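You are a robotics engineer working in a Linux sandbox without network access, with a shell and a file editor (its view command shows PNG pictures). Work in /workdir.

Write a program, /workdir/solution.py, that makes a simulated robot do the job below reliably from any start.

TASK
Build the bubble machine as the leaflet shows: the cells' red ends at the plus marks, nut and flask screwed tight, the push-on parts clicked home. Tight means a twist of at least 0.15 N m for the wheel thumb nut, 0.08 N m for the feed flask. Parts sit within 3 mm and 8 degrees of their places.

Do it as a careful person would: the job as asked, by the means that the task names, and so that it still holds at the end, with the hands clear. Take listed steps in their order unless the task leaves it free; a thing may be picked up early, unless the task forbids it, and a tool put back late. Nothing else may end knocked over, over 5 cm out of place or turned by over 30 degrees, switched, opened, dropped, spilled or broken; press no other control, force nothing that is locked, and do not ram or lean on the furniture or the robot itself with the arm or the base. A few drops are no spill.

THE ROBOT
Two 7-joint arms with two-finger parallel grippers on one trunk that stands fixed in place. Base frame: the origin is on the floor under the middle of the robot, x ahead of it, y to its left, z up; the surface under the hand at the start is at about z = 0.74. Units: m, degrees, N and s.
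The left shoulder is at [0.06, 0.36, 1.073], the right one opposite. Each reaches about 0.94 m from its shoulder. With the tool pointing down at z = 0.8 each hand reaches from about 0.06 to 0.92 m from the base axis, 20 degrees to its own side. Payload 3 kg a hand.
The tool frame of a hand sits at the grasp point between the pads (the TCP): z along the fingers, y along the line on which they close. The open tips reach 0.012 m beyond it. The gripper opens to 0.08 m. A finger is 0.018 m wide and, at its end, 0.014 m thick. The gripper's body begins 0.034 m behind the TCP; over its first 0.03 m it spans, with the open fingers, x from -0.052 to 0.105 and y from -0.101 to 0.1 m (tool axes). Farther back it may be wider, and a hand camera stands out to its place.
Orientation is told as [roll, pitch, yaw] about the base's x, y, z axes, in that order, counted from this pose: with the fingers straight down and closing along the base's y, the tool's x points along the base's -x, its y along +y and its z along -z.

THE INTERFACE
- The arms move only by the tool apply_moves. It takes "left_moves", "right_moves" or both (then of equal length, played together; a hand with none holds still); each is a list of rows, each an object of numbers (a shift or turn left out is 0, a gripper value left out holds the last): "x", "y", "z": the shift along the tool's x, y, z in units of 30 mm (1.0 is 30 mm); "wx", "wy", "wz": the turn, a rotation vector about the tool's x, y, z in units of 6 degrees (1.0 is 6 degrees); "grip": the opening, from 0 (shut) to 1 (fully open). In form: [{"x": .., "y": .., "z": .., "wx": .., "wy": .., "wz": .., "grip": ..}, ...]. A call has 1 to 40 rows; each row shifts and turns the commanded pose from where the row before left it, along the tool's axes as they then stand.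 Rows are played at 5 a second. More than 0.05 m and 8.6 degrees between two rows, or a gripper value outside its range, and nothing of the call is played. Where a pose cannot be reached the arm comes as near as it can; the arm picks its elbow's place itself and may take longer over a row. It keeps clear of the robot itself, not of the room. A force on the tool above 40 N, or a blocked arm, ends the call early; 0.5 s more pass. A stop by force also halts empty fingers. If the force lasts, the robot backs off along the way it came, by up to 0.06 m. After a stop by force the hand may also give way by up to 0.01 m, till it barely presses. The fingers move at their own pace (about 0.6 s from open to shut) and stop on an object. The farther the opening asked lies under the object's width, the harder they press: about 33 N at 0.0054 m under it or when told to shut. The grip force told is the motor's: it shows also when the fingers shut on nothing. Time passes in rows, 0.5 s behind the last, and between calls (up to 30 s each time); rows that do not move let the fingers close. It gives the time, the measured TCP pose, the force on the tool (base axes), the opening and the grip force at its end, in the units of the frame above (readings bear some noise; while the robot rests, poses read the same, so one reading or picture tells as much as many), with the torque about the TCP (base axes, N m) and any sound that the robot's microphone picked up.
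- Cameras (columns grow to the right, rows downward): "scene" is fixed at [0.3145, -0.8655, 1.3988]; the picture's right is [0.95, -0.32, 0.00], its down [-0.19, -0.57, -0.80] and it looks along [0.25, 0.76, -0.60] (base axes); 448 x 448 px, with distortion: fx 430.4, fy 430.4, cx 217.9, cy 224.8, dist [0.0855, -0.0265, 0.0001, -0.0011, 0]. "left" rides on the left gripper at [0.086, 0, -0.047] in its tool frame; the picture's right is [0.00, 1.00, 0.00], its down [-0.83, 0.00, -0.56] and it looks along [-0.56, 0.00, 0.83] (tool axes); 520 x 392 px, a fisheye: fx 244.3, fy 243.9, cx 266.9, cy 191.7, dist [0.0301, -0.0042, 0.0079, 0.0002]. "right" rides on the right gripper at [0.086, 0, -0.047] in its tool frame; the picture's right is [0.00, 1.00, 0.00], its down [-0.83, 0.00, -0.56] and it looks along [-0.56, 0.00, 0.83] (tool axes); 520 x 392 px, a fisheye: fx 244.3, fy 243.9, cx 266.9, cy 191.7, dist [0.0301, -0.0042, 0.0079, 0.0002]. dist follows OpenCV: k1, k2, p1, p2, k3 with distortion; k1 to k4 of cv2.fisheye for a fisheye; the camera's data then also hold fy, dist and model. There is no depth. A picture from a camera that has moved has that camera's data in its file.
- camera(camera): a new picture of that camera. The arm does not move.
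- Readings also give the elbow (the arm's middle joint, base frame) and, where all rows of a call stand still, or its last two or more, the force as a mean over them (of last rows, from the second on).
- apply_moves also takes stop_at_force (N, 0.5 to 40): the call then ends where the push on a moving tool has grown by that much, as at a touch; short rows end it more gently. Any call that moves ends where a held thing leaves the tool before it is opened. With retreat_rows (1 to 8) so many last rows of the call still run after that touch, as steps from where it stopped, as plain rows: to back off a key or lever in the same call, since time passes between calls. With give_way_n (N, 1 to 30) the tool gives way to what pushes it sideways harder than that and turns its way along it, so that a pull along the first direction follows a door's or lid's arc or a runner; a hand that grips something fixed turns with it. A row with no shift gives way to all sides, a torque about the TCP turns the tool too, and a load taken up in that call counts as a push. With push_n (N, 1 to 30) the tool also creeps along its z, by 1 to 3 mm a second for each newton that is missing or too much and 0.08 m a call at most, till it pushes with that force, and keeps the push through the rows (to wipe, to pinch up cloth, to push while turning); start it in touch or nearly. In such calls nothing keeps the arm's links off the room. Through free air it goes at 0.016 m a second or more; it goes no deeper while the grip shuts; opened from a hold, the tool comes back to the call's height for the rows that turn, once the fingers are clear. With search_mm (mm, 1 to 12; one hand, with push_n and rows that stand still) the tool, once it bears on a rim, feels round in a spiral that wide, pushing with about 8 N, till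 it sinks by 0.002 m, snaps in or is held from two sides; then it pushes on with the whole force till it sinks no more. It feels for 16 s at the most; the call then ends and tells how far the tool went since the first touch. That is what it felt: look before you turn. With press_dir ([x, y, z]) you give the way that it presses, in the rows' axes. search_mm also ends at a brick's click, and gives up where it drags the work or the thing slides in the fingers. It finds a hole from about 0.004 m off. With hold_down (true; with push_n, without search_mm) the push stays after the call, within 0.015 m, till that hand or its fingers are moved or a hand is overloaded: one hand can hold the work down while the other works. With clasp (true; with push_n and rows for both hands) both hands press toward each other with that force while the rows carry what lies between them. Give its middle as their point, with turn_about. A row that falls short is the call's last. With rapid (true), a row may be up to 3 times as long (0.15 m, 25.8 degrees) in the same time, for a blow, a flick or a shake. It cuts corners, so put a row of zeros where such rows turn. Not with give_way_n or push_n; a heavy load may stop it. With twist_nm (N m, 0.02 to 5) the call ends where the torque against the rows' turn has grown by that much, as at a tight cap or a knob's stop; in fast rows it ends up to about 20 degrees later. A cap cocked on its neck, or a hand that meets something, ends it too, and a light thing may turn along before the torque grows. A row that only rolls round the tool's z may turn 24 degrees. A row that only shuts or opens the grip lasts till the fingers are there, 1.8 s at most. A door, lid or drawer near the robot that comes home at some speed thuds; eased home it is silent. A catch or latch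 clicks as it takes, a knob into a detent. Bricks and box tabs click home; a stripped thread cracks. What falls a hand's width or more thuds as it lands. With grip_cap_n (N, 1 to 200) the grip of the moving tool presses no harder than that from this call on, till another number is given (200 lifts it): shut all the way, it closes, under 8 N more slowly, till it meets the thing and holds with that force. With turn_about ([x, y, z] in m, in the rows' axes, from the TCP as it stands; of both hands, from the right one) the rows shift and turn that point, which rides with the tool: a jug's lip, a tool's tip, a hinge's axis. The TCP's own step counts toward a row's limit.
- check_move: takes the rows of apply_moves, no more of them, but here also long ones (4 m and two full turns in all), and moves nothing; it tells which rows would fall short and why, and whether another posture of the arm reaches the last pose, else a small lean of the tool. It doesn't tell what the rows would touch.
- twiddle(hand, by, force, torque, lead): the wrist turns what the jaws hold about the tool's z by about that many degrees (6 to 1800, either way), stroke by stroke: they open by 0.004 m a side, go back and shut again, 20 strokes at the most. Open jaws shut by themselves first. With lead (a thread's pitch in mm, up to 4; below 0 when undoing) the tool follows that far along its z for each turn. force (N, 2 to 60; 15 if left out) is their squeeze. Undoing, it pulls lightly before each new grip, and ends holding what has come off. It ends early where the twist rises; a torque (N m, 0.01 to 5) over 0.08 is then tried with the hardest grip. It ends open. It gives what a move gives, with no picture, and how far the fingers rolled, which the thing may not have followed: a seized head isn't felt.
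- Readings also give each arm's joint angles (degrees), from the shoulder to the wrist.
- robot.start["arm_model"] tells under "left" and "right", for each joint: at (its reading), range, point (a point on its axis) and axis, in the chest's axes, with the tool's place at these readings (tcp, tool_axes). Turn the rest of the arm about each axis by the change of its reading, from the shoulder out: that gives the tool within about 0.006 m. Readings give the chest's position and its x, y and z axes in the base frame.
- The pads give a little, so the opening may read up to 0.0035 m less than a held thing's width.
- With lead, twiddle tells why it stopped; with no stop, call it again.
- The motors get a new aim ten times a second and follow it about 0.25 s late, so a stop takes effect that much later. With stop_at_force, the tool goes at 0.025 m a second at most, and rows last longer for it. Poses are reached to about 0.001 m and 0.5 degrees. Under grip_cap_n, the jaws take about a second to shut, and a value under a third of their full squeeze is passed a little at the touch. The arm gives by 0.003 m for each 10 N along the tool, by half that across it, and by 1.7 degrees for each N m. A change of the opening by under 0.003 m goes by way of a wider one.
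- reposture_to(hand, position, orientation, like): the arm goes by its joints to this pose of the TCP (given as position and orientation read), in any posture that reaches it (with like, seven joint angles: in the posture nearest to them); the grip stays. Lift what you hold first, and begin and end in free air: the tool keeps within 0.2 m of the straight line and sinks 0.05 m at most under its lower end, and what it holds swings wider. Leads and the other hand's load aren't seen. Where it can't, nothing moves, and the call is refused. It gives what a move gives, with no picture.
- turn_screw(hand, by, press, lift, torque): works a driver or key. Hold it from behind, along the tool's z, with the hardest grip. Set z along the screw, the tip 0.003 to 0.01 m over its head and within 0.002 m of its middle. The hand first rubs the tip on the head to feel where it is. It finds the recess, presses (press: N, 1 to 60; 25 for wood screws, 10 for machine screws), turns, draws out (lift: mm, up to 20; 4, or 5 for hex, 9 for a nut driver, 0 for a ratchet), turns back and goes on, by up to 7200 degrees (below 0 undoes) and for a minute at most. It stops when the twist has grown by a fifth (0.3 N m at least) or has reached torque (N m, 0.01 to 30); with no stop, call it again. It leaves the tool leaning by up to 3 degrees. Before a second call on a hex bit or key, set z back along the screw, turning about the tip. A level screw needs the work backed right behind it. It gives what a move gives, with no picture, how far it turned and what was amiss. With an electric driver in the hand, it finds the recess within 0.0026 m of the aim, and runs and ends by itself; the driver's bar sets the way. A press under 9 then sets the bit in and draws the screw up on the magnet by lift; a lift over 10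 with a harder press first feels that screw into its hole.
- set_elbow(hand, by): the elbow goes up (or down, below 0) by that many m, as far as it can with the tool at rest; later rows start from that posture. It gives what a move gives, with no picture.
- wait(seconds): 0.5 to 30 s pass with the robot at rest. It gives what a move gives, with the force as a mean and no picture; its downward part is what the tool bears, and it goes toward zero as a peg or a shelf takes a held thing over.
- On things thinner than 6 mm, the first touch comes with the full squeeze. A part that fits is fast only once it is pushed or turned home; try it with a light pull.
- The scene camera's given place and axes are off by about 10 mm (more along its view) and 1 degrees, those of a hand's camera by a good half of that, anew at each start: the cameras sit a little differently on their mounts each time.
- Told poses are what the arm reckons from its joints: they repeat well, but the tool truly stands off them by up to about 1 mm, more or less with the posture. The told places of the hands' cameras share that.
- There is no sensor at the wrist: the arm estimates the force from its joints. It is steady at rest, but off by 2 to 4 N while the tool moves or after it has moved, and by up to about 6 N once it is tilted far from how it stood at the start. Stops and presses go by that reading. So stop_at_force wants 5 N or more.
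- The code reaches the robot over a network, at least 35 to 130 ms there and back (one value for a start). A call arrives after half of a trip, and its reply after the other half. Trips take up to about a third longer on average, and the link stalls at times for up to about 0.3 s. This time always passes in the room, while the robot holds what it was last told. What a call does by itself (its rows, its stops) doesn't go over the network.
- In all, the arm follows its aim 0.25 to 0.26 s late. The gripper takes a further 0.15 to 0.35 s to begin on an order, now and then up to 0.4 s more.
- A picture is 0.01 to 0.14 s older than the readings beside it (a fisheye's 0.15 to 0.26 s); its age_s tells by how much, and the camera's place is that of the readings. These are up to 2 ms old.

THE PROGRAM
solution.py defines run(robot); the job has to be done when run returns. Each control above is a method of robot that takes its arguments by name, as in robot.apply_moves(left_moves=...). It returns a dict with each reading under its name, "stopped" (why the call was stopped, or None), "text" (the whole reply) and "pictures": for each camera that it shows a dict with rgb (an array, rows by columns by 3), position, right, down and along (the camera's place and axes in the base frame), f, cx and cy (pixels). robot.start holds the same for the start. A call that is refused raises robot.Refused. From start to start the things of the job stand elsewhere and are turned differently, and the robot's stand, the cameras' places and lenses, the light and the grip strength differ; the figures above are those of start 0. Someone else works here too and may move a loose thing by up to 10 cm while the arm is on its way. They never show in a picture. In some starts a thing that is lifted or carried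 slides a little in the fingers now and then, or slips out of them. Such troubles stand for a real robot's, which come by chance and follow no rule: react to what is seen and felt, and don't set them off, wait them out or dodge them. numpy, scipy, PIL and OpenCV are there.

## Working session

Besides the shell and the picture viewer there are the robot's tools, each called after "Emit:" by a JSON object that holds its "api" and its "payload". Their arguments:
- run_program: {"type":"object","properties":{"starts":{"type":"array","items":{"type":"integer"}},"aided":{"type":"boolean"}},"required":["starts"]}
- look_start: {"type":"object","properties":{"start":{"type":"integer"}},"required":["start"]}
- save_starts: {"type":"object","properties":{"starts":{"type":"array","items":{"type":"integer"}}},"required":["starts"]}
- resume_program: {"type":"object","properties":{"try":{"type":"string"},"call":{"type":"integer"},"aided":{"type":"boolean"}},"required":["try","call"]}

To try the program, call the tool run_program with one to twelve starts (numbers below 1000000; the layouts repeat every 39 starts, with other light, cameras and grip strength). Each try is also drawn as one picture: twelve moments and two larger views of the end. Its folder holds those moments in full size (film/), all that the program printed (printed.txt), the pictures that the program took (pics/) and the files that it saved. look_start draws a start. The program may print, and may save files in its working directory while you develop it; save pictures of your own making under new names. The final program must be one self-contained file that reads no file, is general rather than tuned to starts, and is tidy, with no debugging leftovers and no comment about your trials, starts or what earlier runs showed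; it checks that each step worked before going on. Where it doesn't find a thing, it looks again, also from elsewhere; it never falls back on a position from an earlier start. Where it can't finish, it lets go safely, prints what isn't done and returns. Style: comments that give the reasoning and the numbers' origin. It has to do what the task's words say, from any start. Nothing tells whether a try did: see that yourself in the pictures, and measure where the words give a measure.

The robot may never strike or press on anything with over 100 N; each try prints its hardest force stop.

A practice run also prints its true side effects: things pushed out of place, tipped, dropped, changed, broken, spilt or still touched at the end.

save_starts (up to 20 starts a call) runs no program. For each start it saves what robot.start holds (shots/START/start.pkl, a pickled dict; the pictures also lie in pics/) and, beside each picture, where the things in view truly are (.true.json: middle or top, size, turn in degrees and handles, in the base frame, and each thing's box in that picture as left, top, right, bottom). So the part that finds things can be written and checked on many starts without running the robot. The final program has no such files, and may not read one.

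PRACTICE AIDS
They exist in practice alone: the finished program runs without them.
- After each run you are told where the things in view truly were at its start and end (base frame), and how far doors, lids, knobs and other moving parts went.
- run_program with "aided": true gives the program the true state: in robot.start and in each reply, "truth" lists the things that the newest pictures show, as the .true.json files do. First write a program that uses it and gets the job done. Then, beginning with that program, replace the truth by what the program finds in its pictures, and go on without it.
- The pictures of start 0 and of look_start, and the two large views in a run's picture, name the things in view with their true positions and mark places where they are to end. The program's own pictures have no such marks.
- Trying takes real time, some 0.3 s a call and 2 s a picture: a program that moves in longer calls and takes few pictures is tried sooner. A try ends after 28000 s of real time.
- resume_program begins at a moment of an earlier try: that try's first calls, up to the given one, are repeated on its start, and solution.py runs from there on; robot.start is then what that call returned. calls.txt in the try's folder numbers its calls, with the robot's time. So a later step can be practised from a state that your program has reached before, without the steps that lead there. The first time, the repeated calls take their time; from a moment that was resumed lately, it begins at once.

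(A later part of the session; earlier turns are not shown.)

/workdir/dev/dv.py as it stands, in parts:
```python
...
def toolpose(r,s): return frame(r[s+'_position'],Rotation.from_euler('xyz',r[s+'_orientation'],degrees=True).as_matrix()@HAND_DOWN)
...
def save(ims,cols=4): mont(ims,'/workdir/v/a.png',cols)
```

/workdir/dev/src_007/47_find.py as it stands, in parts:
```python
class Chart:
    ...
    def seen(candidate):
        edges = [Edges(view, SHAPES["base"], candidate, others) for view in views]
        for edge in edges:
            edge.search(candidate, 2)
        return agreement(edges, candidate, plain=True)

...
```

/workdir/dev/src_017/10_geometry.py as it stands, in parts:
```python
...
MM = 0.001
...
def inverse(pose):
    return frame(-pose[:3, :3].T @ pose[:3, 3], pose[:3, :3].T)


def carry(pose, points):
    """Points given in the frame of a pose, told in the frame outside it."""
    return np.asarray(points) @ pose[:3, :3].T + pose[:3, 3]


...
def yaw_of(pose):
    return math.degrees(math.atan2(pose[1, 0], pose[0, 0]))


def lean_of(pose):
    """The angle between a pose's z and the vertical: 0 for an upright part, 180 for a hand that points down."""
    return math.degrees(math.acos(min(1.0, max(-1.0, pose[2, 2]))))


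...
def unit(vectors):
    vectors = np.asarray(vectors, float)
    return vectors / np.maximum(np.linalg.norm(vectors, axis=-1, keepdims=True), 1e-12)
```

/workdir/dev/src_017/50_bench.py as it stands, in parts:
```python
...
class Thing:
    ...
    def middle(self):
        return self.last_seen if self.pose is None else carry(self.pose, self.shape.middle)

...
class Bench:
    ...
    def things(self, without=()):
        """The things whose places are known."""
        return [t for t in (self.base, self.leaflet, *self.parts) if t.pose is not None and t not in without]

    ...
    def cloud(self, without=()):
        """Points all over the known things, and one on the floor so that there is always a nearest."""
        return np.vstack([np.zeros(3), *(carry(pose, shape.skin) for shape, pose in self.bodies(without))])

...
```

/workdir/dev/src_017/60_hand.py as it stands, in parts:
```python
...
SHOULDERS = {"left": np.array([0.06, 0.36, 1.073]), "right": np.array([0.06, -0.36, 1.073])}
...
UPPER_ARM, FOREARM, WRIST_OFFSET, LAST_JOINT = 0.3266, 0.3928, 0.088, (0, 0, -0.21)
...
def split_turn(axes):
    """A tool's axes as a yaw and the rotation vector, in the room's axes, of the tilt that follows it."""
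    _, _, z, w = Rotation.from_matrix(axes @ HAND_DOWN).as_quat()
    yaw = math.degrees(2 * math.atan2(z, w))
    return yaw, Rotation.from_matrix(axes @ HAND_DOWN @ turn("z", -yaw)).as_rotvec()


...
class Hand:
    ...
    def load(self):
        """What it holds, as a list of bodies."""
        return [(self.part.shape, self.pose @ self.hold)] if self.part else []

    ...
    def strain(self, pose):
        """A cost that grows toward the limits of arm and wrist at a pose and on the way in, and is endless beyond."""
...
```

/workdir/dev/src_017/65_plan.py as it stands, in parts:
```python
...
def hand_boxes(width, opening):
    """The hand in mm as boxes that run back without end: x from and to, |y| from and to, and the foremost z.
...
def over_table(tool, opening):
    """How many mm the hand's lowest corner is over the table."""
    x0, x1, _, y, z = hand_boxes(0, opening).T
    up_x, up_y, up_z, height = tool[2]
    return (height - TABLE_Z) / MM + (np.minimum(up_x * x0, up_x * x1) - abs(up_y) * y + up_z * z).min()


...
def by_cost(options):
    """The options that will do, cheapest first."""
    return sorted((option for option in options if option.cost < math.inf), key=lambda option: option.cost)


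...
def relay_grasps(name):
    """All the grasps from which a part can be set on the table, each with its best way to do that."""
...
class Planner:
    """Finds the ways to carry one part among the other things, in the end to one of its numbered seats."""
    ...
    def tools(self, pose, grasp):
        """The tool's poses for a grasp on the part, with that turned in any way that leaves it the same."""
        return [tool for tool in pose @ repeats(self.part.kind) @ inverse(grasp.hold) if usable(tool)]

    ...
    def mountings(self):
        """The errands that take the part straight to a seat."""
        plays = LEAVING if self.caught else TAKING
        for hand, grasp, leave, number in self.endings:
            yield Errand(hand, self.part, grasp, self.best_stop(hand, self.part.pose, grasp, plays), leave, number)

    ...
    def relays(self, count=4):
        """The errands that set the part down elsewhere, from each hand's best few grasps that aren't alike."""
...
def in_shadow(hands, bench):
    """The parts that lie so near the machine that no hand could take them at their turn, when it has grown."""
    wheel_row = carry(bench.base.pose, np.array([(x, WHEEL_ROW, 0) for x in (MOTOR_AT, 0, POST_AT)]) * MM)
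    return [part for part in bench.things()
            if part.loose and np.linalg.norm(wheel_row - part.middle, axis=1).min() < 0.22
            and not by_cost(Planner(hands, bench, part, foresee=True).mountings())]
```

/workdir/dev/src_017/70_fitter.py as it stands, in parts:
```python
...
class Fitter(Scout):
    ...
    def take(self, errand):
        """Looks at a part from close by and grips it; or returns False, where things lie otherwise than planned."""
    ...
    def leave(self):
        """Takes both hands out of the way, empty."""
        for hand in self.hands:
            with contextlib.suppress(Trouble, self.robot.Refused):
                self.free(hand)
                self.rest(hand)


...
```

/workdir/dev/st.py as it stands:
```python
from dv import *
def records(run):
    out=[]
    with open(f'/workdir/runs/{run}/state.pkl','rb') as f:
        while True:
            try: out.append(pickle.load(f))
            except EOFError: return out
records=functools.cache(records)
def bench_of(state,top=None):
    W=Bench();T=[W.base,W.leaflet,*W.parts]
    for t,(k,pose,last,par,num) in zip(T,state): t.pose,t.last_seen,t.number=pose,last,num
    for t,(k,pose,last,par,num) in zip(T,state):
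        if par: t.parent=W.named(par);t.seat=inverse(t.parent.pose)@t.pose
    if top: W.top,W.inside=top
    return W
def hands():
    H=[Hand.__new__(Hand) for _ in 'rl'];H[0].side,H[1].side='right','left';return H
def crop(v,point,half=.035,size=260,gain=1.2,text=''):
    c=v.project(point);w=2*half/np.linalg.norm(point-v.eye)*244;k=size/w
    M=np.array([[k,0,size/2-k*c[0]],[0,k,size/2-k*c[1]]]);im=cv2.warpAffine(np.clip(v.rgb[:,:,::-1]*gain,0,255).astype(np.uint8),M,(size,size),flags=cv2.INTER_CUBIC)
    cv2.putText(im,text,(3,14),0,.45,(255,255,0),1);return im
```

```bash
cd /workdir && python - <<'EOF'
import json
for c in ('scene','left','right'):
    t=json.load(open(f'shots/143/pics/000_{c}.true.json'))
    t=t if isinstance(t,list) else t.get('things',t)
    print(c,len(t))
    if c=='scene':
        for x in t: print(x)
EOF
head -50 dev/p5.py; head -40 dev/p4.py; ls -lt dev/*.py | head -40
```

```text
scene 16
{'name': 'machine base', 'centre': [0.735, -0.064, 0.792], 'size': [0.267, 0.14, 0.105], 'yaw': -89.0, 'tilt': 0, 'foot_top_z': [0.74, 0.845], 'box': [166, 156, 231, 256]}
{'name': 'battery cell', 'centre': [0.534, 0.097, 0.747], 'size': [0.05, 0.014, 0.014], 'yaw': 107.0, 'tilt': 0, 'foot_top_z': [0.74, 0.754], 'box': [271, 269, 279, 290]}
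{'name': 'battery cell', 'centre': [0.57, 0.262, 0.747], 'size': [0.05, 0.014, 0.014], 'yaw': -161.0, 'tilt': 141, 'foot_top_z': [0.737, 0.757], 'box': [225, 333, 251, 340]}
{'name': 'wheel gearbox', 'centre': [0.73, 0.21, 0.785], 'size': [0.036, 0.024, 0.091], 'yaw': -15.0, 'tilt': 0, 'foot_top_z': [0.74, 0.831], 'box': [160, 268, 182, 304]}
{'name': 'drip dish', 'centre': [0.607, 0.37, 0.753], 'size': [0.052, 0.052, 0.026], 'yaw': -98.0, 'tilt': 0, 'foot_top_z': [0.74, 0.766], 'box': [186, 362, 215, 397]}
{'name': 'foam wick', 'centre': [0.86, 0.262, 0.766], 'size': [0.026, 0.026, 0.052], 'yaw': -52.0, 'tilt': 0, 'foot_top_z': [0.74, 0.792], 'box': [93, 279, 110, 305]}
{'name': 'bubble wand', 'centre': [0.659, -0.272, 0.747], 'size': [0.067, 0.034, 0.014], 'yaw': -52.0, 'tilt': 0, 'foot_top_z': [0.74, 0.754]}
{'name': 'bubble wand', 'centre': [0.567, -0.314, 0.747], 'size': [0.067, 0.034, 0.014], 'yaw': -92.0, 'tilt': 0, 'foot_top_z': [0.74, 0.754], 'box': [289, 175, 296, 182]}
{'name': 'bubble wand', 'centre': [0.579, -0.127, 0.747], 'size': [0.067, 0.034, 0.014], 'yaw': 168.0, 'tilt': 0, 'foot_top_z': [0.74, 0.754], 'box': [263, 204, 288, 220]}
{'name': 'bubble wand', 'centre': [0.669, -0.384, 0.747], 'size': [0.067, 0.034, 0.014], 'yaw': 165.0, 'tilt': 0, 'foot_top_z': [0.74, 0.754]}
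{'name': 'bubble wand', 'centre': [0.875, -0.161, 0.747], 'size': [0.067, 0.034, 0.014], 'yaw': 164.0, 'tilt': 0, 'foot_top_z': [0.74, 0.754], 'box': [164, 174, 186, 190]}
{'name': 'bubble wand', 'centre': [0.87, -0.046, 0.747], 'size': [0.067, 0.034, 0.014], 'yaw': 82.0, 'tilt': 0, 'foot_top_z': [0.74, 0.754], 'box': [150, 197, 168, 218]}
{'name': 'wheel hub', 'centre': [0.762, -0.286, 0.749], 'size': [0.082, 0.082, 0.018], 'yaw': -74.0, 'tilt': 0, 'foot_top_z': [0.74, 0.758]}
{'name': 'battery cover', 'centre': [0.607, 0.0, 0.75], 'size': [0.13, 0.032, 0.02], 'yaw': -95.0, 'tilt': 0, 'foot_top_z': [0.74, 0.76], 'box': [237, 221, 268, 265]}
{'name': 'speed knob', 'centre': [0.545, -0.031, 0.749], 'size': [0.022, 0.022, 0.018], 'yaw': 58.0, 'tilt': 0, 'foot_top_z': [0.74, 0.758], 'box': [277, 233, 287, 244]}
{'name': 'fan motor', 'centre': [0.619, 0.256, 0.759], 'size': [0.024, 0.024, 0.038], 'yaw': 156.0, 'tilt': 0, 'foot_top_z': [0.74, 0.778], 'box': [209, 317, 221, 335]}
left 16
right 16
from p1 import *
H=hands()
W=layout('005_start8');p=[p for p in W.parts if p.kind=='arm'][0];print(p.middle,yaw_of(p.pose),lean_of(p.pose),W.leaflet.pose[:3,3],yaw_of(W.leaflet.pose),W.base.pose[:3,3])
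P=Planner(H,W,p,W.base,{0:mounting_plan()[-2][2][0]});print([(h.side,l.cost) for h,_,l,_ in P.endings])
for hold,w,c in P.relay_holds():
    for t in P.tools(p.pose,hold):
        if over_table(t,30)>1 and abs(c)<1.5: print(round(c,1),round(180-lean_of(t)),round(yaw_of(t)),[round(h.strain(t),1) for h in H],{k.kind:round(room(t,q,w,w+8),1) for k,m,q in P.others if room(t,q,w,w+8)<3})
W=layout('005_start23');p=[p for p in W.parts if p.kind=='flask'][0];print(p.middle,p.pose.round(2))
P=Planner(H,W,p);way=resting('flask',UPRIGHT,0,0,0)
for hold,w,c in P.relay_holds():
    for t in P.tools(p.pose,hold):
        if c in(0,.6) and abs(t[2,1])<.05: print(round(c,1),round(180-lean_of(t)),round(yaw_of(t)),round(over_table(t,50)),'leave',round(180-lean_of(way@inverse(hold))),round(over_table(way@inverse(hold),40)),[round(h.strain(t),1) for h in H],{k.kind:round(room(t,q,w,w+8),1) for k,m,q in P.others if room(t,q,w,w+8)<3})
from p1 import *
ims=[]
def ortho(v,pose,z,size,out=400):
    g=(np.arange(out)/out-.5)*size;pts=carry(pose,np.stack([*np.meshgrid(g,-g),np.full((out,out),z)],-1))
    im=np.clip(v.sample(v.project(pts))[:,:,::-1]*1.3,0,255).astype(np.uint8).copy()
    for k in range(0,out,40): cv2.line(im,(k,0),(k,8),(0,255,255));cv2.line(im,(0,k),(8,k),(0,255,255))
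    return im
for run in ('005_start3','005_start33','005_start16'):
    V,B=views5(run);W=layout(run);r=W.parts[2];vs=sorted(V,key=lambda v:np.linalg.norm((v.eye-r.middle)[:2])+9*(not v.shows(v.project(r.middle),40)))
    ims.append(ortho(vs[0],r.pose,.006,.1))
for run in ('005_start3','005_start33','005_start16'):
    V,B=views5(run);W=layout(run);s=W.parts[3];s.pose=None;ch=Chart(V,.01);sp=[p for p in itertools.islice(ch.spots('wood',.035,W.parts[2].pose[:3,3]),4) if np.linalg.norm(p-W.parts[2].middle)>.06][0]
    near=best_views(V,sp,3,W.bodies());m,p=W.measure(s,near,resting_poses('stand',(UPRIGHT,),*sp[:2]),.02);print(m,p[:3,3]);ims.append(ortho(near[0],p,.018,.1))
mont(ims,'../v/a.png',3)
for run in RUNS5:
    V,B=views5(run);W=layout(run);m=W.parts[-1];sp=np.array([.3865,.2308,.76]) if m.pose is None else m.middle;m.pose=None
    near=best_views(V,sp,3,W.bodies());s,p=match(near,m.shape,resting_poses('motor',(UPRIGHT,),*sp[:2]),.015,W.bodies());print(run,s,fit(near,m.shape,p,FLAT,W.bodies())[1],[round(np.linalg.norm(v.eye-sp),2) for v in near])
-rw-r--r-- 1 agent agent  1319 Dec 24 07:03 dev/u4.py
-rw-r--r-- 1 agent agent  1086 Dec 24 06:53 dev/u5.py
-rw-r--r-- 1 agent agent  1049 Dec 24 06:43 dev/e6.py
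-rw-r--r-- 1 agent agent  5090 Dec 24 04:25 dev/rec.py
-rw-r--r-- 1 agent agent   721 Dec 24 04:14 dev/e5.py
-rw-r--r-- 1 agent agent  5857 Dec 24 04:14 dev/e4.py
-rw-r--r-- 1 agent agent   749 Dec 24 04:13 dev/e3.py
-rw-r--r-- 1 agent agent  1015 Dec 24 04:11 dev/u3.py
-rw-r--r-- 1 agent agent   795 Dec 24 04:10 dev/u2.py
-rw-r--r-- 1 agent agent  2635 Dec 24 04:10 dev/e2.py
-rw-r--r-- 1 agent agent   650 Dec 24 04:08 dev/mont.py
-rw-r--r-- 1 agent agent   930 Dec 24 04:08 dev/u1.py
-rw-r--r-- 1 agent agent    40 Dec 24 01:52 dev/drops.py
-rw-r--r-- 1 agent agent   321 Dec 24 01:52 dev/t4.py
-rw-r--r-- 1 agent agent   892 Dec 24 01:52 dev/ins.py
-rw-r--r-- 1 agent agent   740 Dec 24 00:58 dev/t3.py
-rw-r--r-- 1 agent agent  1185 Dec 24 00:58 dev/t2.py
-rw-r--r-- 1 agent agent  1654 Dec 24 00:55 dev/lint.py
-rw-r--r-- 1 agent agent   528 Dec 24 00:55 dev/build.py
-rw-r--r-- 1 agent agent 12303 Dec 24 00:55 dev/t1.py
-rw-r--r-- 1 agent agent   581 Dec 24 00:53 dev/pick.py
-rw-r--r-- 1 agent agent   802 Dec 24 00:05 dev/x_tangle.py
-rw-r--r-- 1 agent agent   709 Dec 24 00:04 dev/k5.py
-rw-r--r-- 1 agent agent  1158 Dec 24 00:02 dev/k4.py
-rw-r--r-- 1 agent agent  1227 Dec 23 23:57 dev/s1.py
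-rw-r--r-- 1 agent agent  1413 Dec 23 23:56 dev/s3.py
-rw-r--r-- 1 agent agent   596 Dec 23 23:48 dev/q3.py
-rw-r--r-- 1 agent agent  1029 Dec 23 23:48 dev/st.py
-rw-r--r-- 1 agent agent   620 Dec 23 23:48 dev/q2.py
-rw-r--r-- 1 agent agent   393 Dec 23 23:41 dev/pv.py
-rw-r--r-- 1 agent agent  1958 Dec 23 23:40 dev/q1.py
-rw-r--r-- 1 agent agent  1354 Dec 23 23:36 dev/k3.py
-rw-r--r-- 1 agent agent   651 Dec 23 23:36 dev/k2.py
-rw-r--r-- 1 agent agent   502 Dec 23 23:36 dev/k1.py
-rw-r--r-- 1 agent agent   592 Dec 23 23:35 dev/jt.py
-rw-r--r-- 1 agent agent  1063 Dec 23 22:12 dev/s2.py
-rw-r--r-- 1 agent agent  3483 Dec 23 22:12 dev/gym.py
-rw-r--r-- 1 agent agent  1463 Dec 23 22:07 dev/p1.py
-rw-r--r-- 1 agent agent  1357 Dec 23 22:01 dev/reg.py
-rw-r--r-- 1 agent agent   850 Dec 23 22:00 dev/m2.py
```

```bash
cd /workdir && ls runs | grep -E "start(26|65|104)$"; grep -E "mount|RELAY|NO ERRAND" runs/015_start104/notes.txt | cut -c1-170 | head -70; cat dev/rec.py | head -90
```

```text
010_start26
015_start104
016_start104
 56 cell mount left 1.42 1.60 35.60 27.60 [569.0 261.5 753.3] [691.6 -19.7 773.5] 0.00 0.00 13.60 90.00 90.00
 89 cell mount right 2.26 1.53 35.60 27.60 [691.1 -21.1 773.1] [692.7 -84.7 773.7] 0.26 0.02 13.60 90.00 90.00
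107 cell RELAY right 2.15 3.15 72 64 [533.1 97.3 754.8] [660.0 -465.0 754.8] 0.00 0.00 50 90.00 90.00
121 cell mount right 0.42 1.56 35.60 27.60 [660.0 -465.0 753.3] [691.2 -20.0 773.5] 0.00 0.03 13.60 90.00 90.00
139 knob mount left 0.64 1.53 44 36 [544.7 -31.7 755.0] [690.2 45.2 775.2] 0.00 0.02 22 0.00 0.00
174 knob RELAY left 26.28 24.90 43 35 [548.3 9.1 764.3] [750.0 419.7 757.4] 52.50 29.50 21 98.00 90.00
223 knob RELAY left 7.28 2.16 44 36 [743.9 401.1 758.9] [779.2 451.5 760.9] 38.07 30.50 22 22.00 0.00
271 knob mount left 0.35 1.54 44 36 [782.3 448.6 755.0] [690.2 45.2 775.2] 0.00 0.02 22 0.00 0.00
289 cover mount right 1.21 3.62 53.60 45.60 [607.0 -0.3 756.0] [691.8 -52.8 776.2] 0.00 0.01 31.60 0.00 0.00
308 gearbox RELAY right 5.67 2.66 40 32 [728.8 209.0 804.5] [719.1 -556.6 804.5] 37.50 37.50 18 0.00 0.00
324 flask RELAY left 4.94 6.67 56 48 [884.3 135.1 796.7] [585.0 -11.2 796.7] 30.00 30.00 34 0.00 0.00
340 wand RELAY right 7.99 3.34 36 28 [860.3 -71.6 763.5] [618.4 -473.6 763.5] 37.50 37.50 14 0.00 0.00
355 arm RELAY right 4.30 4.17 51 43 [893.9 -322.2 760.8] [669.3 -699.0 760.8] 22.50 22.50 29 0.00 0.00
388 gearbox mount right 0.30 0.55 40 32 [720.0 -555.0 799.0] [759.8 -51.5 818.7] 0.00 0.04 18 0.00 0.00
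406 motor mount left 0.29 1.20 46 38 [618.4 256.1 766.0] [759.7 23.5 786.4] 0.00 0.01 24 0.00 0.00
426 fan mount left 3.22 0.89 37.40 29.40 [848.8 369.3 765.5] [758.0 24.0 811.6] 0.00 0.03 15.40 0.00 0.00
444 dish RELAY left 2.10 9.20 74 66 [603.1 375.9 760.6] [585.0 -187.8 760.6] 15.00 15.00 52 0.00 0.00
458 dish mount right 0.51 1.41 74 66 [585.0 -195.0 764.0] [760.4 -126.2 784.4] 0.00 0.02 52 0.00 0.00
489 dish RELAY right 26.58 26.75 74 66 [708.9 -137.2 784.9] [638.0 -582.1 764.7] 15.46 57.50 52 100.00 90.00
521 dish RELAY right 3.32 4.10 74 66 [625.7 -587.8 762.0] [750.0 -649.0 768.2] 30.37 60.00 52 0.00 0.00
535 dish mount right 0.41 1.92 74 66 [750.0 -645.0 764.0] [760.4 -126.2 784.4] 0.00 0.02 52 0.00 0.00
553 duct mount left 0.62 1.01 79 71 [809.1 184.8 790.0] [758.1 23.5 810.2] 0.00 0.02 57 0.00 0.00
572 wick RELAY left 2.10 9.11 48 40 [855.0 263.3 767.3] [597.3 64.6 767.3] 15.00 15.00 26 0.00 0.00
602 wick mount right 0.41 0.72 48 40 [600.7 59.4 788.0] [760.6 -126.1 812.1] 0.00 0.02 26 0.00 0.00
622 hub mount right 0.65 1.96 43.80 35.80 [762.3 -286.3 759.0] [760.1 -50.6 837.2] 0.00 0.01 21.80 0.00 0.00
650 hub mount right 0.65 1.97 43.80 35.80 [762.7 -286.7 759.0] [760.1 -50.6 837.2] 0.00 0.01 21.80 0.00 0.00
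668 wand mount right 0.38 3.12 36 28 [567.3 -290.1 754.0] [731.2 -69.4 835.2] 0.00 0.02 14 0.00 0.00
687 wand mount right 0.30 3.57 36 28 [620.4 -480.0 754.0] [759.6 -16.5 835.3] 0.00 0.02 14 0.00 0.00
716 wand mount right 0.78 4.57 36 28 [643.6 -253.0 754.0] [791.4 -66.0 835.3] 0.00 0.02 14 0.00 0.00
743 wand mount right 0.65 4.73 36 28 [629.8 -443.6 754.0] [791.4 -66.0 835.3] 0.00 0.02 14 0.00 0.00
761 wand mount right 0.36 6.22 36 19 [692.4 -390.8 754.0] [761.0 -84.5 835.2] 0.00 0.02 14 0.00 0.00
794 wand RELAY right 5.30 7.75 56 48 [761.4 -120.4 829.6] [680.1 -388.1 755.0] 0.00 4.00 34 4.00 0.00
824 wand mount left 3.04 5.04 36 28 [603.4 -132.8 754.0] [757.7 -16.3 835.5] 0.00 0.01 14 0.00 0.00
855 wand mount right 0.89 6.79 36 19 [786.5 -270.4 756.5] [729.3 -35.0 835.5] 0.00 0.01 14 0.00 0.00
899 wand RELAY right 8.47 8.10 55 47 [694.9 -13.7 797.6] [660.0 -412.6 760.6] 24.69 44.00 33 16.00 0.00
924 wand RELAY left 9.20 7.60 55 47 [694.8 -16.7 801.8] [733.7 231.8 766.8] 19.50 34.50 33 18.00 0.00
960 wand mount left 0.36 6.54 36 19 [735.2 182.7 754.0] [728.5 -34.5 835.7] 0.00 0.00 14 0.00 0.00
1007 wand RELAY left 27.11 24.43 25 17 [702.8 35.0 795.9] [656.3 282.7 806.4] 18.92 60.00 3 90.00 90.00
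1022 wand mount right 2.08 6.79 36 19 [643.0 -252.8 754.0] [727.9 -34.6 835.8] 0.00 0.01 14 0.00 0.00
1066 wand mount right 0.64 6.49 36 19 [638.7 -317.7 754.0] [728.9 -34.7 835.4] 0.00 0.01 14 0.00 0.00
1109 wand RELAY right 27.20 24.30 25 17 [721.7 -9.7 833.5] [670.4 -324.6 814.6] 7.83 7.50 3 90.00 90.00
1123 wand RELAY right 3.25 7.34 36 28 [739.4 -244.2 761.8] [668.3 -476.6 759.2] 7.50 7.50 14 0.00 0.00
1131 wand RELAY right 4.67 7.72 55 47 [660.1 -329.3 790.9] [652.5 -453.8 761.7] 21.09 57.00 33 18.00 0.00
1163 wand RELAY left 4.67 9.55 55 47 [660.7 299.8 790.9] [689.1 406.6 761.7] 21.09 57.00 33 18.00 0.00
1199 wand mount left 0.34 8.57 36 19 [690.0 446.4 754.0] [730.3 -33.4 836.3] 0.00 0.02 14 0.00 0.00
1227 wand RELAY left 3.27 12.27 36 28 [724.7 105.3 759.2] [761.6 216.7 759.2] 7.50 7.50 14 0.00 0.00
1241 wand mount left 0.40 11.57 36 19 [759.6 210.0 754.0] [730.3 -33.4 836.3] 0.00 0.02 14 0.00 0.00
1285 wand RELAY left 7.18 12.43 56 48 [687.2 -16.4 795.4] [725.0 226.1 756.2] 10.51 11.50 34 4.00 0.00
1319 wand mount left 0.36 11.54 36 19 [746.5 189.8 754.0] [728.6 -34.2 835.6] 0.00 0.01 14 0.00 0.00
1363 wand RELAY left 6.66 12.41 56 48 [684.0 -11.8 795.6] [735.0 230.7 754.4] 8.48 0.50 34 8.00 0.00
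1397 wand mount left 0.36 11.54 36 19 [734.6 186.9 754.0] [728.5 -34.5 835.6] 0.00 0.01 14 0.00 0.00
1442 wand RELAY left 6.36 12.41 56 48 [685.9 -13.3 795.9] [735.0 230.7 754.4] 9.07 0.50 34 8.00 0.00
1476 wand mount left 0.36 11.54 36 19 [735.3 186.8 754.0] [728.6 -34.5 835.7] 0.00 0.00 14 0.00 0.00
1521 wand RELAY left 6.50 12.40 56 48 [686.4 -13.1 795.8] [735.0 230.7 754.4] 8.86 0.50 34 8.00 0.00
1537 wand RELAY right 86.35 28.15 36 28 [725.0 -237.5 763.6] [660.0 -318.1 760.7] 15.37 11.00 14 169.00 169.00
1553 wand RELAY right 13.55 12.54 36 28 [660.0 -299.1 762.1] [690.0 -408.8 804.9] 34.00 57.00 14 78.00 0.00
1587 wand RELAY right 11.96 12.48 36 28 [687.8 -451.4 756.5] [690.0 -403.3 799.5] 44.85 49.50 14 78.00 0.00
1619 wand mount right 0.36 11.22 36 19 [715.6 -389.2 754.0] [760.6 -83.8 835.6] 0.00 0.01 14 0.00 0.00
1666 wand mount left 0.36 11.57 36 19 [735.4 186.4 754.0] [729.4 -35.0 835.6] 0.00 0.01 14 0.00 0.00
1712 wand RELAY left 6.50 12.41 56 48 [686.5 -13.0 795.9] [735.0 230.7 754.4] 8.65 0.50 34 8.00 0.00
1741 wand RELAY left 6.43 12.45 56 48 [685.7 -14.2 795.6] [694.6 288.0 754.4] 8.88 0.50 34 8.00 0.00
1776 wand mount left 0.34 11.54 36 19 [716.5 249.9 754.0] [728.6 -34.5 835.6] 0.00 0.01 14 0.00 0.00
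1821 wand RELAY left 6.45 12.44 56 48 [687.6 -13.2 795.7] [694.6 288.0 754.4] 9.49 0.50 34 8.00 0.00
1856 wand mount left 0.34 11.53 36 19 [716.6 249.9 754.0] [728.4 -34.3 835.5] 0.00 0.01 14 0.00 0.00
1901 wand RELAY left 6.49 12.45 56 48 [685.5 -12.3 795.7] [694.6 288.0 754.4] 8.52 0.50 34 8.00 0.00
1935 wand mount left 0.34 11.54 36 19 [715.3 250.5 754.0] [728.4 -34.5 835.5] 0.00 0.01 14 0.00 0.00
1963 NO ERRAND wand
1982 wand mount right 0.94 11.22 36 19 [682.2 -484.4 754.0] [760.6 -83.6 835.6] 0.00 0.01 14 0.00 0.00
2017 wand RELAY right 13.27 16.92 36 28 [739.2 -415.4 763.5] [705.0 -460.0 793.8] 33.68 57.00 14 78.00 0.00
2050 wand mount right 1.56 16.22 36 19 [723.4 -431.3 754.0] [761.4 -84.2 835.3] 0.00 0.02 14 0.00 0.00
import pickle as _pk
import random as _rnd
DEV=dict(drop=0.0,undo=False,armed=None,dropped=set(),undone=set())
class Recorder:
    """development only: logs every call and reply"""
    def __init__(s,robot):
        s._r=robot;s.Refused=robot.Refused;s.start=robot.start;s._f=open('log.pkl','wb');s._put('start',{},robot.start)
        DEV['rng']=_rnd.Random(str(robot.start['left_position'])+str(robot.start['pictures']['left']['f'])+str(DEV.get('salt')));DEV['aided']='truth' in robot.start;DEV['mode']=DEV['rng'].randrange(12)
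    def _put(s,name,kw,r):
        r=dict(r)
        if r.get('pictures'): r['pictures']={c:{k:v for k,v in p.items() if k!='rgb'} for c,p in r['pictures'].items()}
        _pk.dump((name,kw,r),s._f);s._f.flush()
    def __getattr__(s,name):
        def call(**kw):
            a=DEV['armed'];hit=False
            if a and a[0].part is not a[2]: a=DEV['armed']=None
            if a and name=='apply_moves' and a[0].side+'_moves' in kw and 'push_n' not in kw:
                key=a[0].side+'_moves';rows=[dict(r) for r in kw[key]];i=a[1];a[1]-=len(rows)
                if i<len(rows):
                    i=min(i,30);rows=(rows[:i+5]+[{} for _ in range(9)])[:i+9];rows[i]['grip']=min(1,(a[0].width+7)/80);rows[i+2]['grip']=0.
                    kw=dict(kw,**{key:rows});kw.pop('stop_at_force',None) if i==0 else 0;DEV['armed']=None;hit=True;DEV['dropped'].add(a[2])
            r=getattr(s._r,name)(**kw);Recorder.n=getattr(Recorder,"n",0)+1
            if hit and r['stopped'] and a[0].side+'_grasp_force' in r and abs(r[a[0].side+'_gripper_width']*1000-a[0].width)<1: hit=False
            if hit: r['text']+='\n(dev) the held thing left the tool';note('DROP',a[2].kind,np.array(r[a[0].side+'_position'])*1000)
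            s._put(name,kw,r)
            if name=='camera': DEV['truth']=r.get('truth',[])
            return r
        return call
def arm_drop(hand):
    if hand.part not in DEV['dropped'] and DEV['rng'].random()<DEV['drop']: DEV['armed']=[hand,DEV['rng'].randrange(3,42),hand.part]
def hub_truth(hand):
    if not DEV['aided']: return ''
    hand.robot.camera(camera='scene');T={t['name']:t for t in DEV['truth']}
    return 'hub %s'%wrap(T['wheel hub']['yaw']-T['machine base']['yaw'],60) if 'wheel hub' in T and 'machine base' in T else 'hub ?'
def dev_undo(part):
    if DEV['undo'] and part not in DEV['undone'] and DEV['mode']%4==['nut','flask'].index(part.kind): DEV['undone'].add(part);return 5
    return 1
def dev_skip(bench,step):
    kind,parent,seats=step;note('SKIP',kind)
    DEV['skips']=DEV.get('skips',0)+1
    if not DEV['drop'] or kind in ('dish','gearbox','hub','arm') or DEV['skips']>1: return False
    part=min((p for p in bench.parts if p.kind==kind and p.loose),key=lambda p:p.pose is not None);n=min(seats)
    part.parent,part.number=parent,n;bench.place(part,parent.pose@seats[n]);return True
def dev_end(f):
    if DEV['undo']: f.straighten_wheel()
def _fmt(x):
    if isinstance(x,(float,np.floating)): return '%.2f'%x
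    if isinstance(x,tuple): return ' '.join(map(_fmt,x))
    if isinstance(x,np.ndarray): return '['+' '.join('%.1f'%v if abs(x).max()>1.2 or len(x)!=3 else '%.2f'%v for v in x.ravel())+']'
    return str(x)
_NOTES=[]
def note(*a):
    if not _NOTES: _NOTES.append(open('notes.txt','w'))
    _NOTES[0].write('%3d '%getattr(Recorder,'n',0)+' '.join(map(_fmt,a))+'\n');_NOTES[0].flush()
def extra(r): return ' | '.join(l for l in r['text'].split('\n') if l and not l.startswith(('left_','right_','clock','chest')) and 'joints allow' not in l)
NAMES=dict(cell='battery cell',hub='wheel hub',wand='bubble wand')
def dev_truth(kind,point):
    ts=[t for t in DEV.get('truth',[]) if t['name']==KINDS[kind].name]
    t=min(ts,key=lambda t:np.linalg.norm(np.array(t['centre'])-point),default=None)
    return None if t is None else dict(centre=np.array(t['centre']),tilt=t['tilt'],yaw=t['yaw'])
_look=Hand.look
def _look2(s):
    v=_look(s);v.n=Recorder.n;return v
Hand.look=_look2
def dev_state(bench): return [(t.kind,t.pose,t.last_seen,None if t.parent is None else t.parent.kind,t.number) for t in (bench.base,bench.leaflet,*bench.parts)]
def dev_dump(what,**kw):
    with open('state.pkl','ab') as f: _pk.dump((what,Recorder.n,kw),f)
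def dev_finds(bench,thing,views,spot,finds):
    t=dev_truth(thing.kind,spot);O=bench.bodies([thing]);F=sorted(((evidence(views,thing.shape,p,O),m,p) for m,p in finds if m>.4),key=lambda f:-f[0])
    dev_dump('identify',state=dev_state(bench),index=bench.parts.index(thing),views=[v.n for v in views],spot=spot,truth=t,finds=finds)
    seen=[]
    for e,m,p in F:
        if all(np.dot(p[:3,2],q[:3,2])<.95 for q in seen) and len(seen)<3: seen.append(p);note('    find',thing.kind,e,m,carry(p,thing.shape.middle)/MM,lean_of(p))
    if t: note('    truth',t['centre']/MM,t['tilt'],t['yaw'])
_choose=Fitter.choose_errand
def _choose2(s,*a,**k):
    dev_dump('choose',state=dev_state(s.bench),top=(s.bench.top,s.bench.inside) if not DEV.get('top') else None,failures=list(s.bench.failures));DEV['top']=1
    return _choose(s,*a,**k)
Fitter.choose_errand=_choose2
```

```bash
cd /workdir/dev && cat > w1.py <<'EOF'
from st import *
H=hands()
R=[(n,r) for w,n,r in records('015_start104') if w=='choose']
top=R[0][1]['top']
n,r=[x for x in R if x[0]>=300][0]
W=bench_of(r['state'],top)
for t in W.things(): print(t.kind,(t.middle/MM).round(),round(yaw_of(t.pose)))
p=min((p for p in W.parts if p.kind=='wand'),key=lambda p:np.linalg.norm(p.middle[:2]-(.875,-.161)))
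for foresee in (False,True):
    P=Planner(H,W,p,foresee=foresee)
    print(foresee,[(e.hand.side,round(e.take.cost,1),round(e.take.room,1),e.take.opening,round(e.leave.cost,1),e.number,[b.kind for b in e.blockers]) for e in by_cost(P.mountings())])
    print('  relays',[(e.hand.side,round(e.take.cost,1),round(e.take.room,1),round(180-lean_of(e.take.tool)),round(e.leave.cost,1),[b.kind for b in e.blockers]) for e in by_cost(P.relays())])
print([ (p.kind,(p.middle/MM).round()) for p in in_shadow(H,W)])
EOF
python w1.py
```

```text
base [735. -63. 793.] -89
leaflet [1043.  -44.  882.] -90
hub [ 762. -286.  749.] 46
cover [692. -53. 770.] 91
rack [615. 169. 745.] 9
stand [865.  40. 749.] 0
duct [809. 185. 768.] 0
dish [607. 370. 753.] 0
nut [ 792. -425.  748.] -1
gearbox [730. 210. 786.] 164
wick [860. 262. 767.] 0
flask [888. 135. 770.] 0
fan [849. 369. 752.] 2
wand [871. -46. 747.] 81
wand [ 875. -161.  747.] 164
wand [ 669. -385.  747.] 165
wand [ 659. -272.  747.] -52
wand [ 567. -315.  747.] -91
wand [ 579. -128.  747.] 168
cell [693. -86. 767.] 116
cell [691. -19. 767.] 116
arm [ 898. -297.  748.] -90
knob [690.  45. 769.] -59
motor [618. 256. 759.] -2
False []
  relays []
True []
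  relays []
[('gearbox', array([730., 210., 786.])), ('flask', array([888., 135., 770.])), ('wand', array([871., -46., 747.])), ('wand', array([ 875., -161.,  747.])), ('arm', array([ 898., -297.,  748.]))]
```

```bash
cd /workdir/dev && cat > w2.py <<'EOF'
from st import *
# overlay of the hand's boxes on scene pictures at the starts
ims=[]
for s in list(range(39))+[143]:
    S=pickle.load(open(f'/workdir/shots/{s}/start.pkl','rb'));p=S['pictures']['scene']
    K=np.array([[p['f'],0,p['cx']],[0,p.get('fy',p['f']),p['cy']],[0,0,1]]);R=np.array([p['right'],p['down'],p['along']])
    def proj(P): return cv2.projectPoints((np.array(P,float)-p['position'])@R.T,np.zeros(3),np.zeros(3),K,np.array(p['dist'],float))[0][:,0]
    for side in('left','right'):
        T=toolpose(S,side);c=proj([carry(T,(0,0,-.11))])[0];d=np.linalg.norm(T[:3,3]-p['position'])
        top=proj([carry(T,(0,0,-.2))])[0]
        if 40<c[0]<408 and 30<top[1]<400 and d<1.1:
            w=.36/d*p['f'];k=400/w;M=np.array([[k,0,200-k*c[0]],[0,k,200-k*c[1]]])
            im=cv2.warpAffine(p['rgb'][:,:,::-1].copy(),M,(400,400),flags=cv2.INTER_CUBIC)
            def line(P,col): cv2.polylines(im,[np.round(proj(carry(T,np.array(P)*MM))@M[:,:2].T+M[:,2]).astype(np.int32)],False,col,1,cv2.LINE_AA)
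            a=np.radians(np.arange(0,361,10))
            for z in(-105,-150): line(np.c_[45*np.cos(a),45*np.sin(a),np.full(len(a),z)],(0,255,255))
            line([(0,0,0),(0,0,-105),(90,0,-105)],(0,0,255));line([(0,0,-105),(0,90,-105)],(0,255,0))
            cv2.putText(im,f'{s} {side} {d:.2f}',(3,14),0,.45,(255,255,0),1);ims.append((d,im))
ims.sort(key=lambda x:x[0]);print(len(ims));save([i for d,i in ims[:12]],4)
EOF
python w2.py
```

```text
19
```

View /workdir/v/a.png

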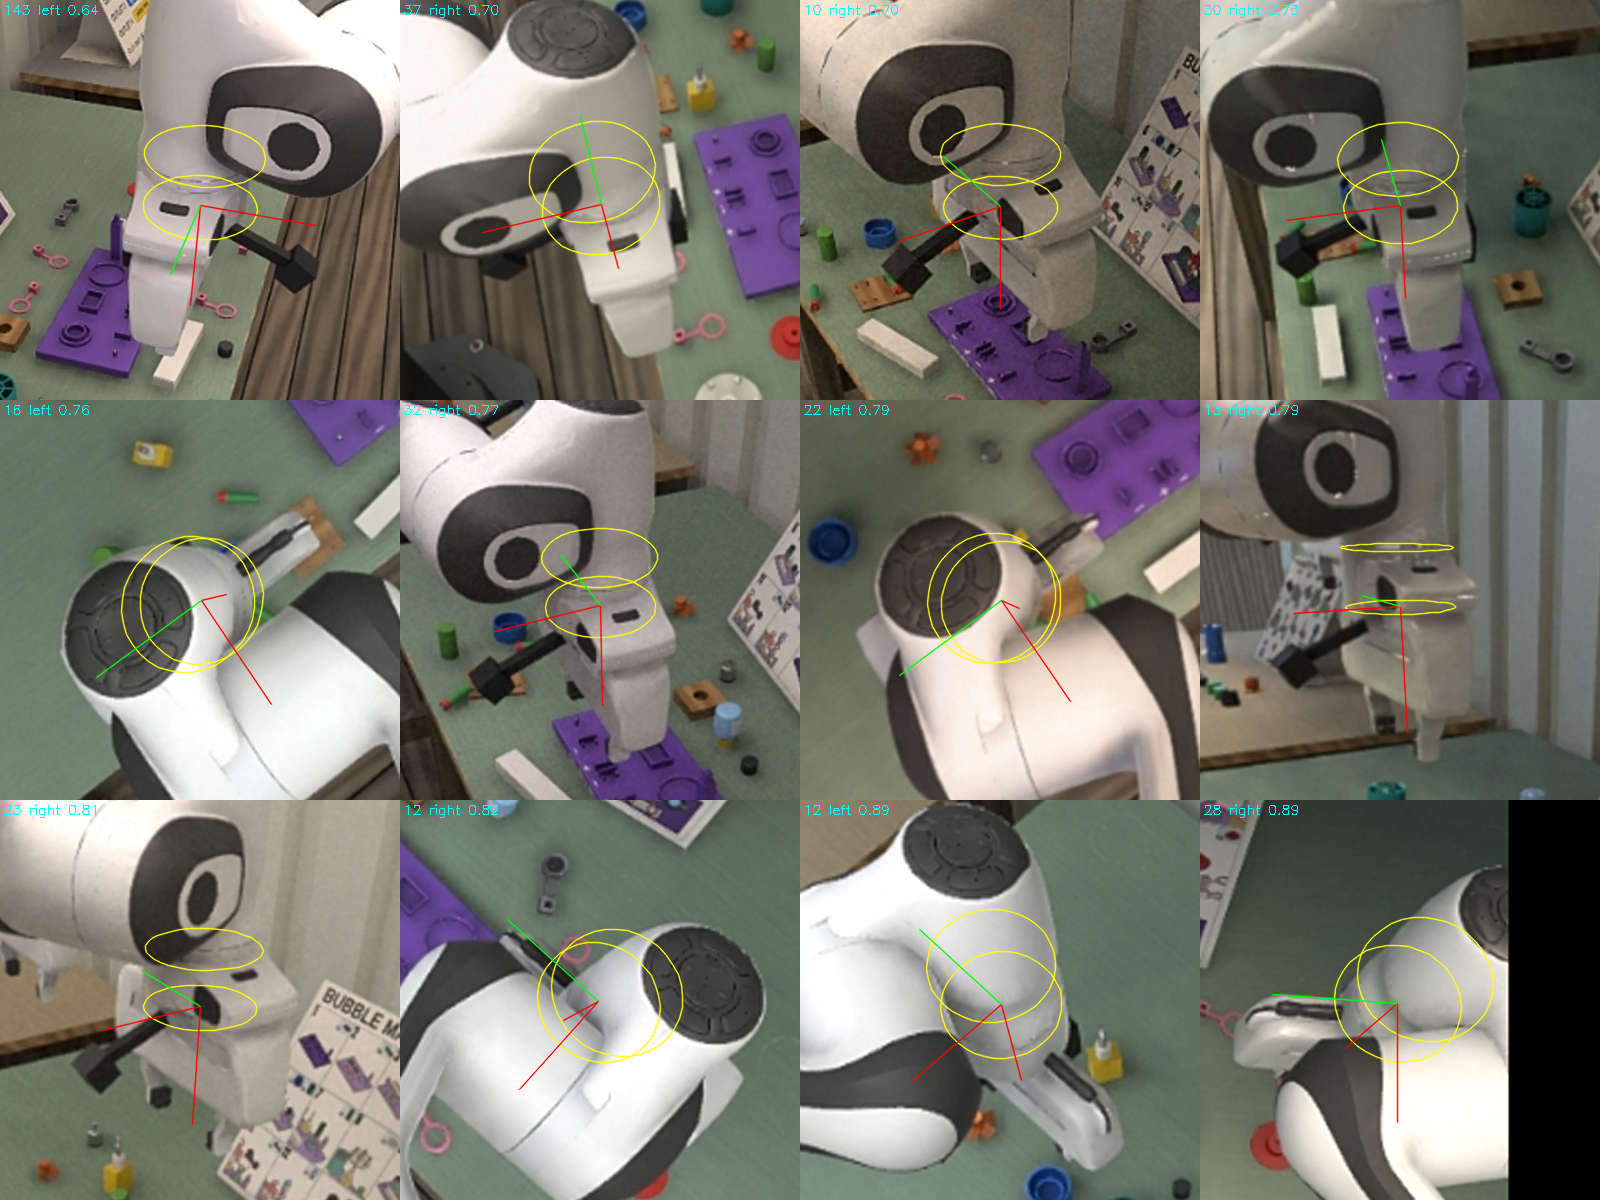

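```bash
cd /workdir/dev && cat > w3.py <<'EOF'
from st import *
H=hands()
R=[(n,r) for w,n,r in records('015_start104') if w=='choose']
top=R[0][1]['top']
n,r=[x for x in R if x[0]>=300][0]
W=bench_of(r['state'],top)
p=min((p for p in W.parts if p.kind=='wand'),key=lambda p:np.linalg.norm(p.middle[:2]-(.875,-.161)))
P=Planner(H,W,p);h=H[0]
def rooms(tool,points,w,o):
    local=carry(inverse(tool),points)/MM;local=local[(local[:,2]<12.5)&(abs(local[:,:2])<150).all(1)]
    x,y,z=local[:,:1],abs(local[:,1:2]),local[:,2:];x0,x1,y0,y1,z1=np.vstack([hand_boxes(w,o),(-48,48,0,48,-103),(-90,90,0,90,-150)]).T
    out=np.stack([np.maximum(x0-x,x-x1),np.maximum(np.where(y0>0,y0,-99)-y,y-y1),z-z1])
    return (np.linalg.norm(np.maximum(out,0),axis=0)+np.minimum(out.max(0),0)).min(0,initial=45).round().astype(int)
pts=W.cloud([p]);seen=set()
for g in relay_grasps('wand'):
    for t in P.tools(p.pose,g):
        if over_table(t,g.width+8)>1 and h.strain(t)<math.inf:
            k=(round(180-lean_of(t)),round(split_turn(t[:3,:3])[0]))
            if k in seen: continue
            seen.add(k)
            ax=t[:3,2];out=carry(t,LAST_JOINT);f=unit((out-SHOULDERS['right'])*(1,1,0));wr=out-.088*unit(f-(f@ax)*ax)
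            print(k,g.width,round(g.cost,1),'strain',round(h.strain(t),1),rooms(t,pts,g.width,g.width+14),'wrist',round(np.linalg.norm(pts-wr,axis=1).min()/MM-58),(wr/MM).round())
EOF
python w3.py; for r in $(ls ../runs | grep -E "^01[1-6]_"); do [ -f ../runs/$r/state.pkl ] && echo -n "$r "; done
```

```text
(30, 164) 14 2.3 strain 2.9 [ 45  45  45  22  25  19  45  45 -29  10  13] wrist 15 [ 717. -171.  904.]
(30, -16) 14 2.3 strain 2.6 [ 45  45  45  22  25  45  18 -14 -29  10  13] wrist 15 [ 717. -171.  904.]
(37, 164) 14 2.3 strain 1.7 [ 35  33  30  17   8  13  45  45 -40  -5   5] wrist 11 [ 702. -171.  883.]
(45, 164) 14 2.3 strain 1.4 [ 20  16  12  -1 -10   6  45  45 -44 -10   1] wrist 14 [ 689. -172.  862.]
(52, 164) 14 2.3 strain 2.0 [ 10   6   2 -19 -28   0  44  45 -45 -10  -1] wrist 18 [ 679. -175.  842.]
(22, 29) 34 8.3 strain 0.4 [ 26  23  19  13  20  45   9   0 -15   4  30] wrist 34 [ 710. -209.  918.]
(45, 134) 33 8.4 strain 1.7 [ 11   8   3 -23 -22  -5  45  45  -9  26  19] wrist 52 [682. -97. 889.]
(15, 164) 34 8.4 strain 4.2 [35 32 28 26 27 23 45 45 -6 13 39] wrist 42 [ 729. -169.  939.]
(15, 179) 34 8.4 strain 3.0 [38 35 30 33 37 17 45 45 -8 22 37] wrist 40 [ 726. -180.  936.]
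(15, 194) 34 8.4 strain 3.4 [35 33 30 23 37 16 45 45 -8 22 37] wrist 39 [ 726. -190.  935.]
(15, -16) 34 8.4 strain 3.7 [35 32 28 26 27 45 30 11 -6 13 39] wrist 42 [ 729. -169.  939.]
(15, -1) 34 8.4 strain 1.8 [38 35 30 33 37 45  7 -2 -8 22 37] wrist 40 [ 726. -180.  936.]
(15, 14) 34 8.4 strain 1.2 [ 35  33  30  23  37  45   0 -15  -8  22  37] wrist 39 [ 726. -190.  935.]
(15, 29) 33 8.4 strain 1.0 [25 22 17 15 29 45  9  0 -6 15 39] wrist 41 [ 727. -201.  936.]
(22, 164) 34 8.4 strain 1.4 [ 31  29  27  21  12  15  45  45 -12  -2  33] wrist 37 [ 706. -166.  923.]
(22, 179) 34 8.4 strain 1.7 [ 38  36  31  27  21   2  45  45 -15   5  30] wrist 35 [ 702. -181.  918.]
(22, -31) 34 8.4 strain 2.2 [23 20 15  6 -3 45 22 -4 -6 12 39] wrist 42 [ 712. -149.  929.]
(22, -16) 34 8.4 strain 1.0 [ 31  29  27  21  12  45  23   1 -12  -2  33] wrist 37 [ 706. -166.  923.]
(22, -1) 34 8.4 strain 0.5 [ 38  36  31  27  21  45   7  -4 -15   5  30] wrist 35 [ 702. -181.  918.]
(22, 149) 34 8.4 strain 1.7 [23 20 15  6 -3 13 45 45 -6 12 39] wrist 42 [ 712. -149.  929.]
(22, 194) 33 8.4 strain 2.5 [ 31  29  27  20  22   1  45  45 -16   6  29] wrist 35 [ 702. -196.  916.]
(22, 14) 33 8.4 strain 0.3 [ 31  29  27  20  22  45  -7 -15 -16   6  29] wrist 35 [ 702. -196.  916.]
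011_start10 011_start12 011_start13 011_start15 011_start17 011_start19 011_start2 011_start22 011_start24 011_start27 011_start5 011_start7 013_start42 013_start49 013_start53 013_start55 013_start56 013_start57 013_start60 013_start61 013_start68 013_start69 013_start72 013_start77 014_start78 014_start79 014_start80 014_start82 014_start83 014_start84 014_start85 014_start86 014_start87 014_start89 014_start90 014_start91 015_start101 015_start102 015_start103 015_start104 015_start105 015_start106 015_start109 015_start110 015_start112 015_start93 015_start97 015_start98 016_start100 016_start101 016_start102 016_start103 016_start104 016_start107 016_start108 016_start110 016_start93 016_start94 016_start96 016_start99 
```

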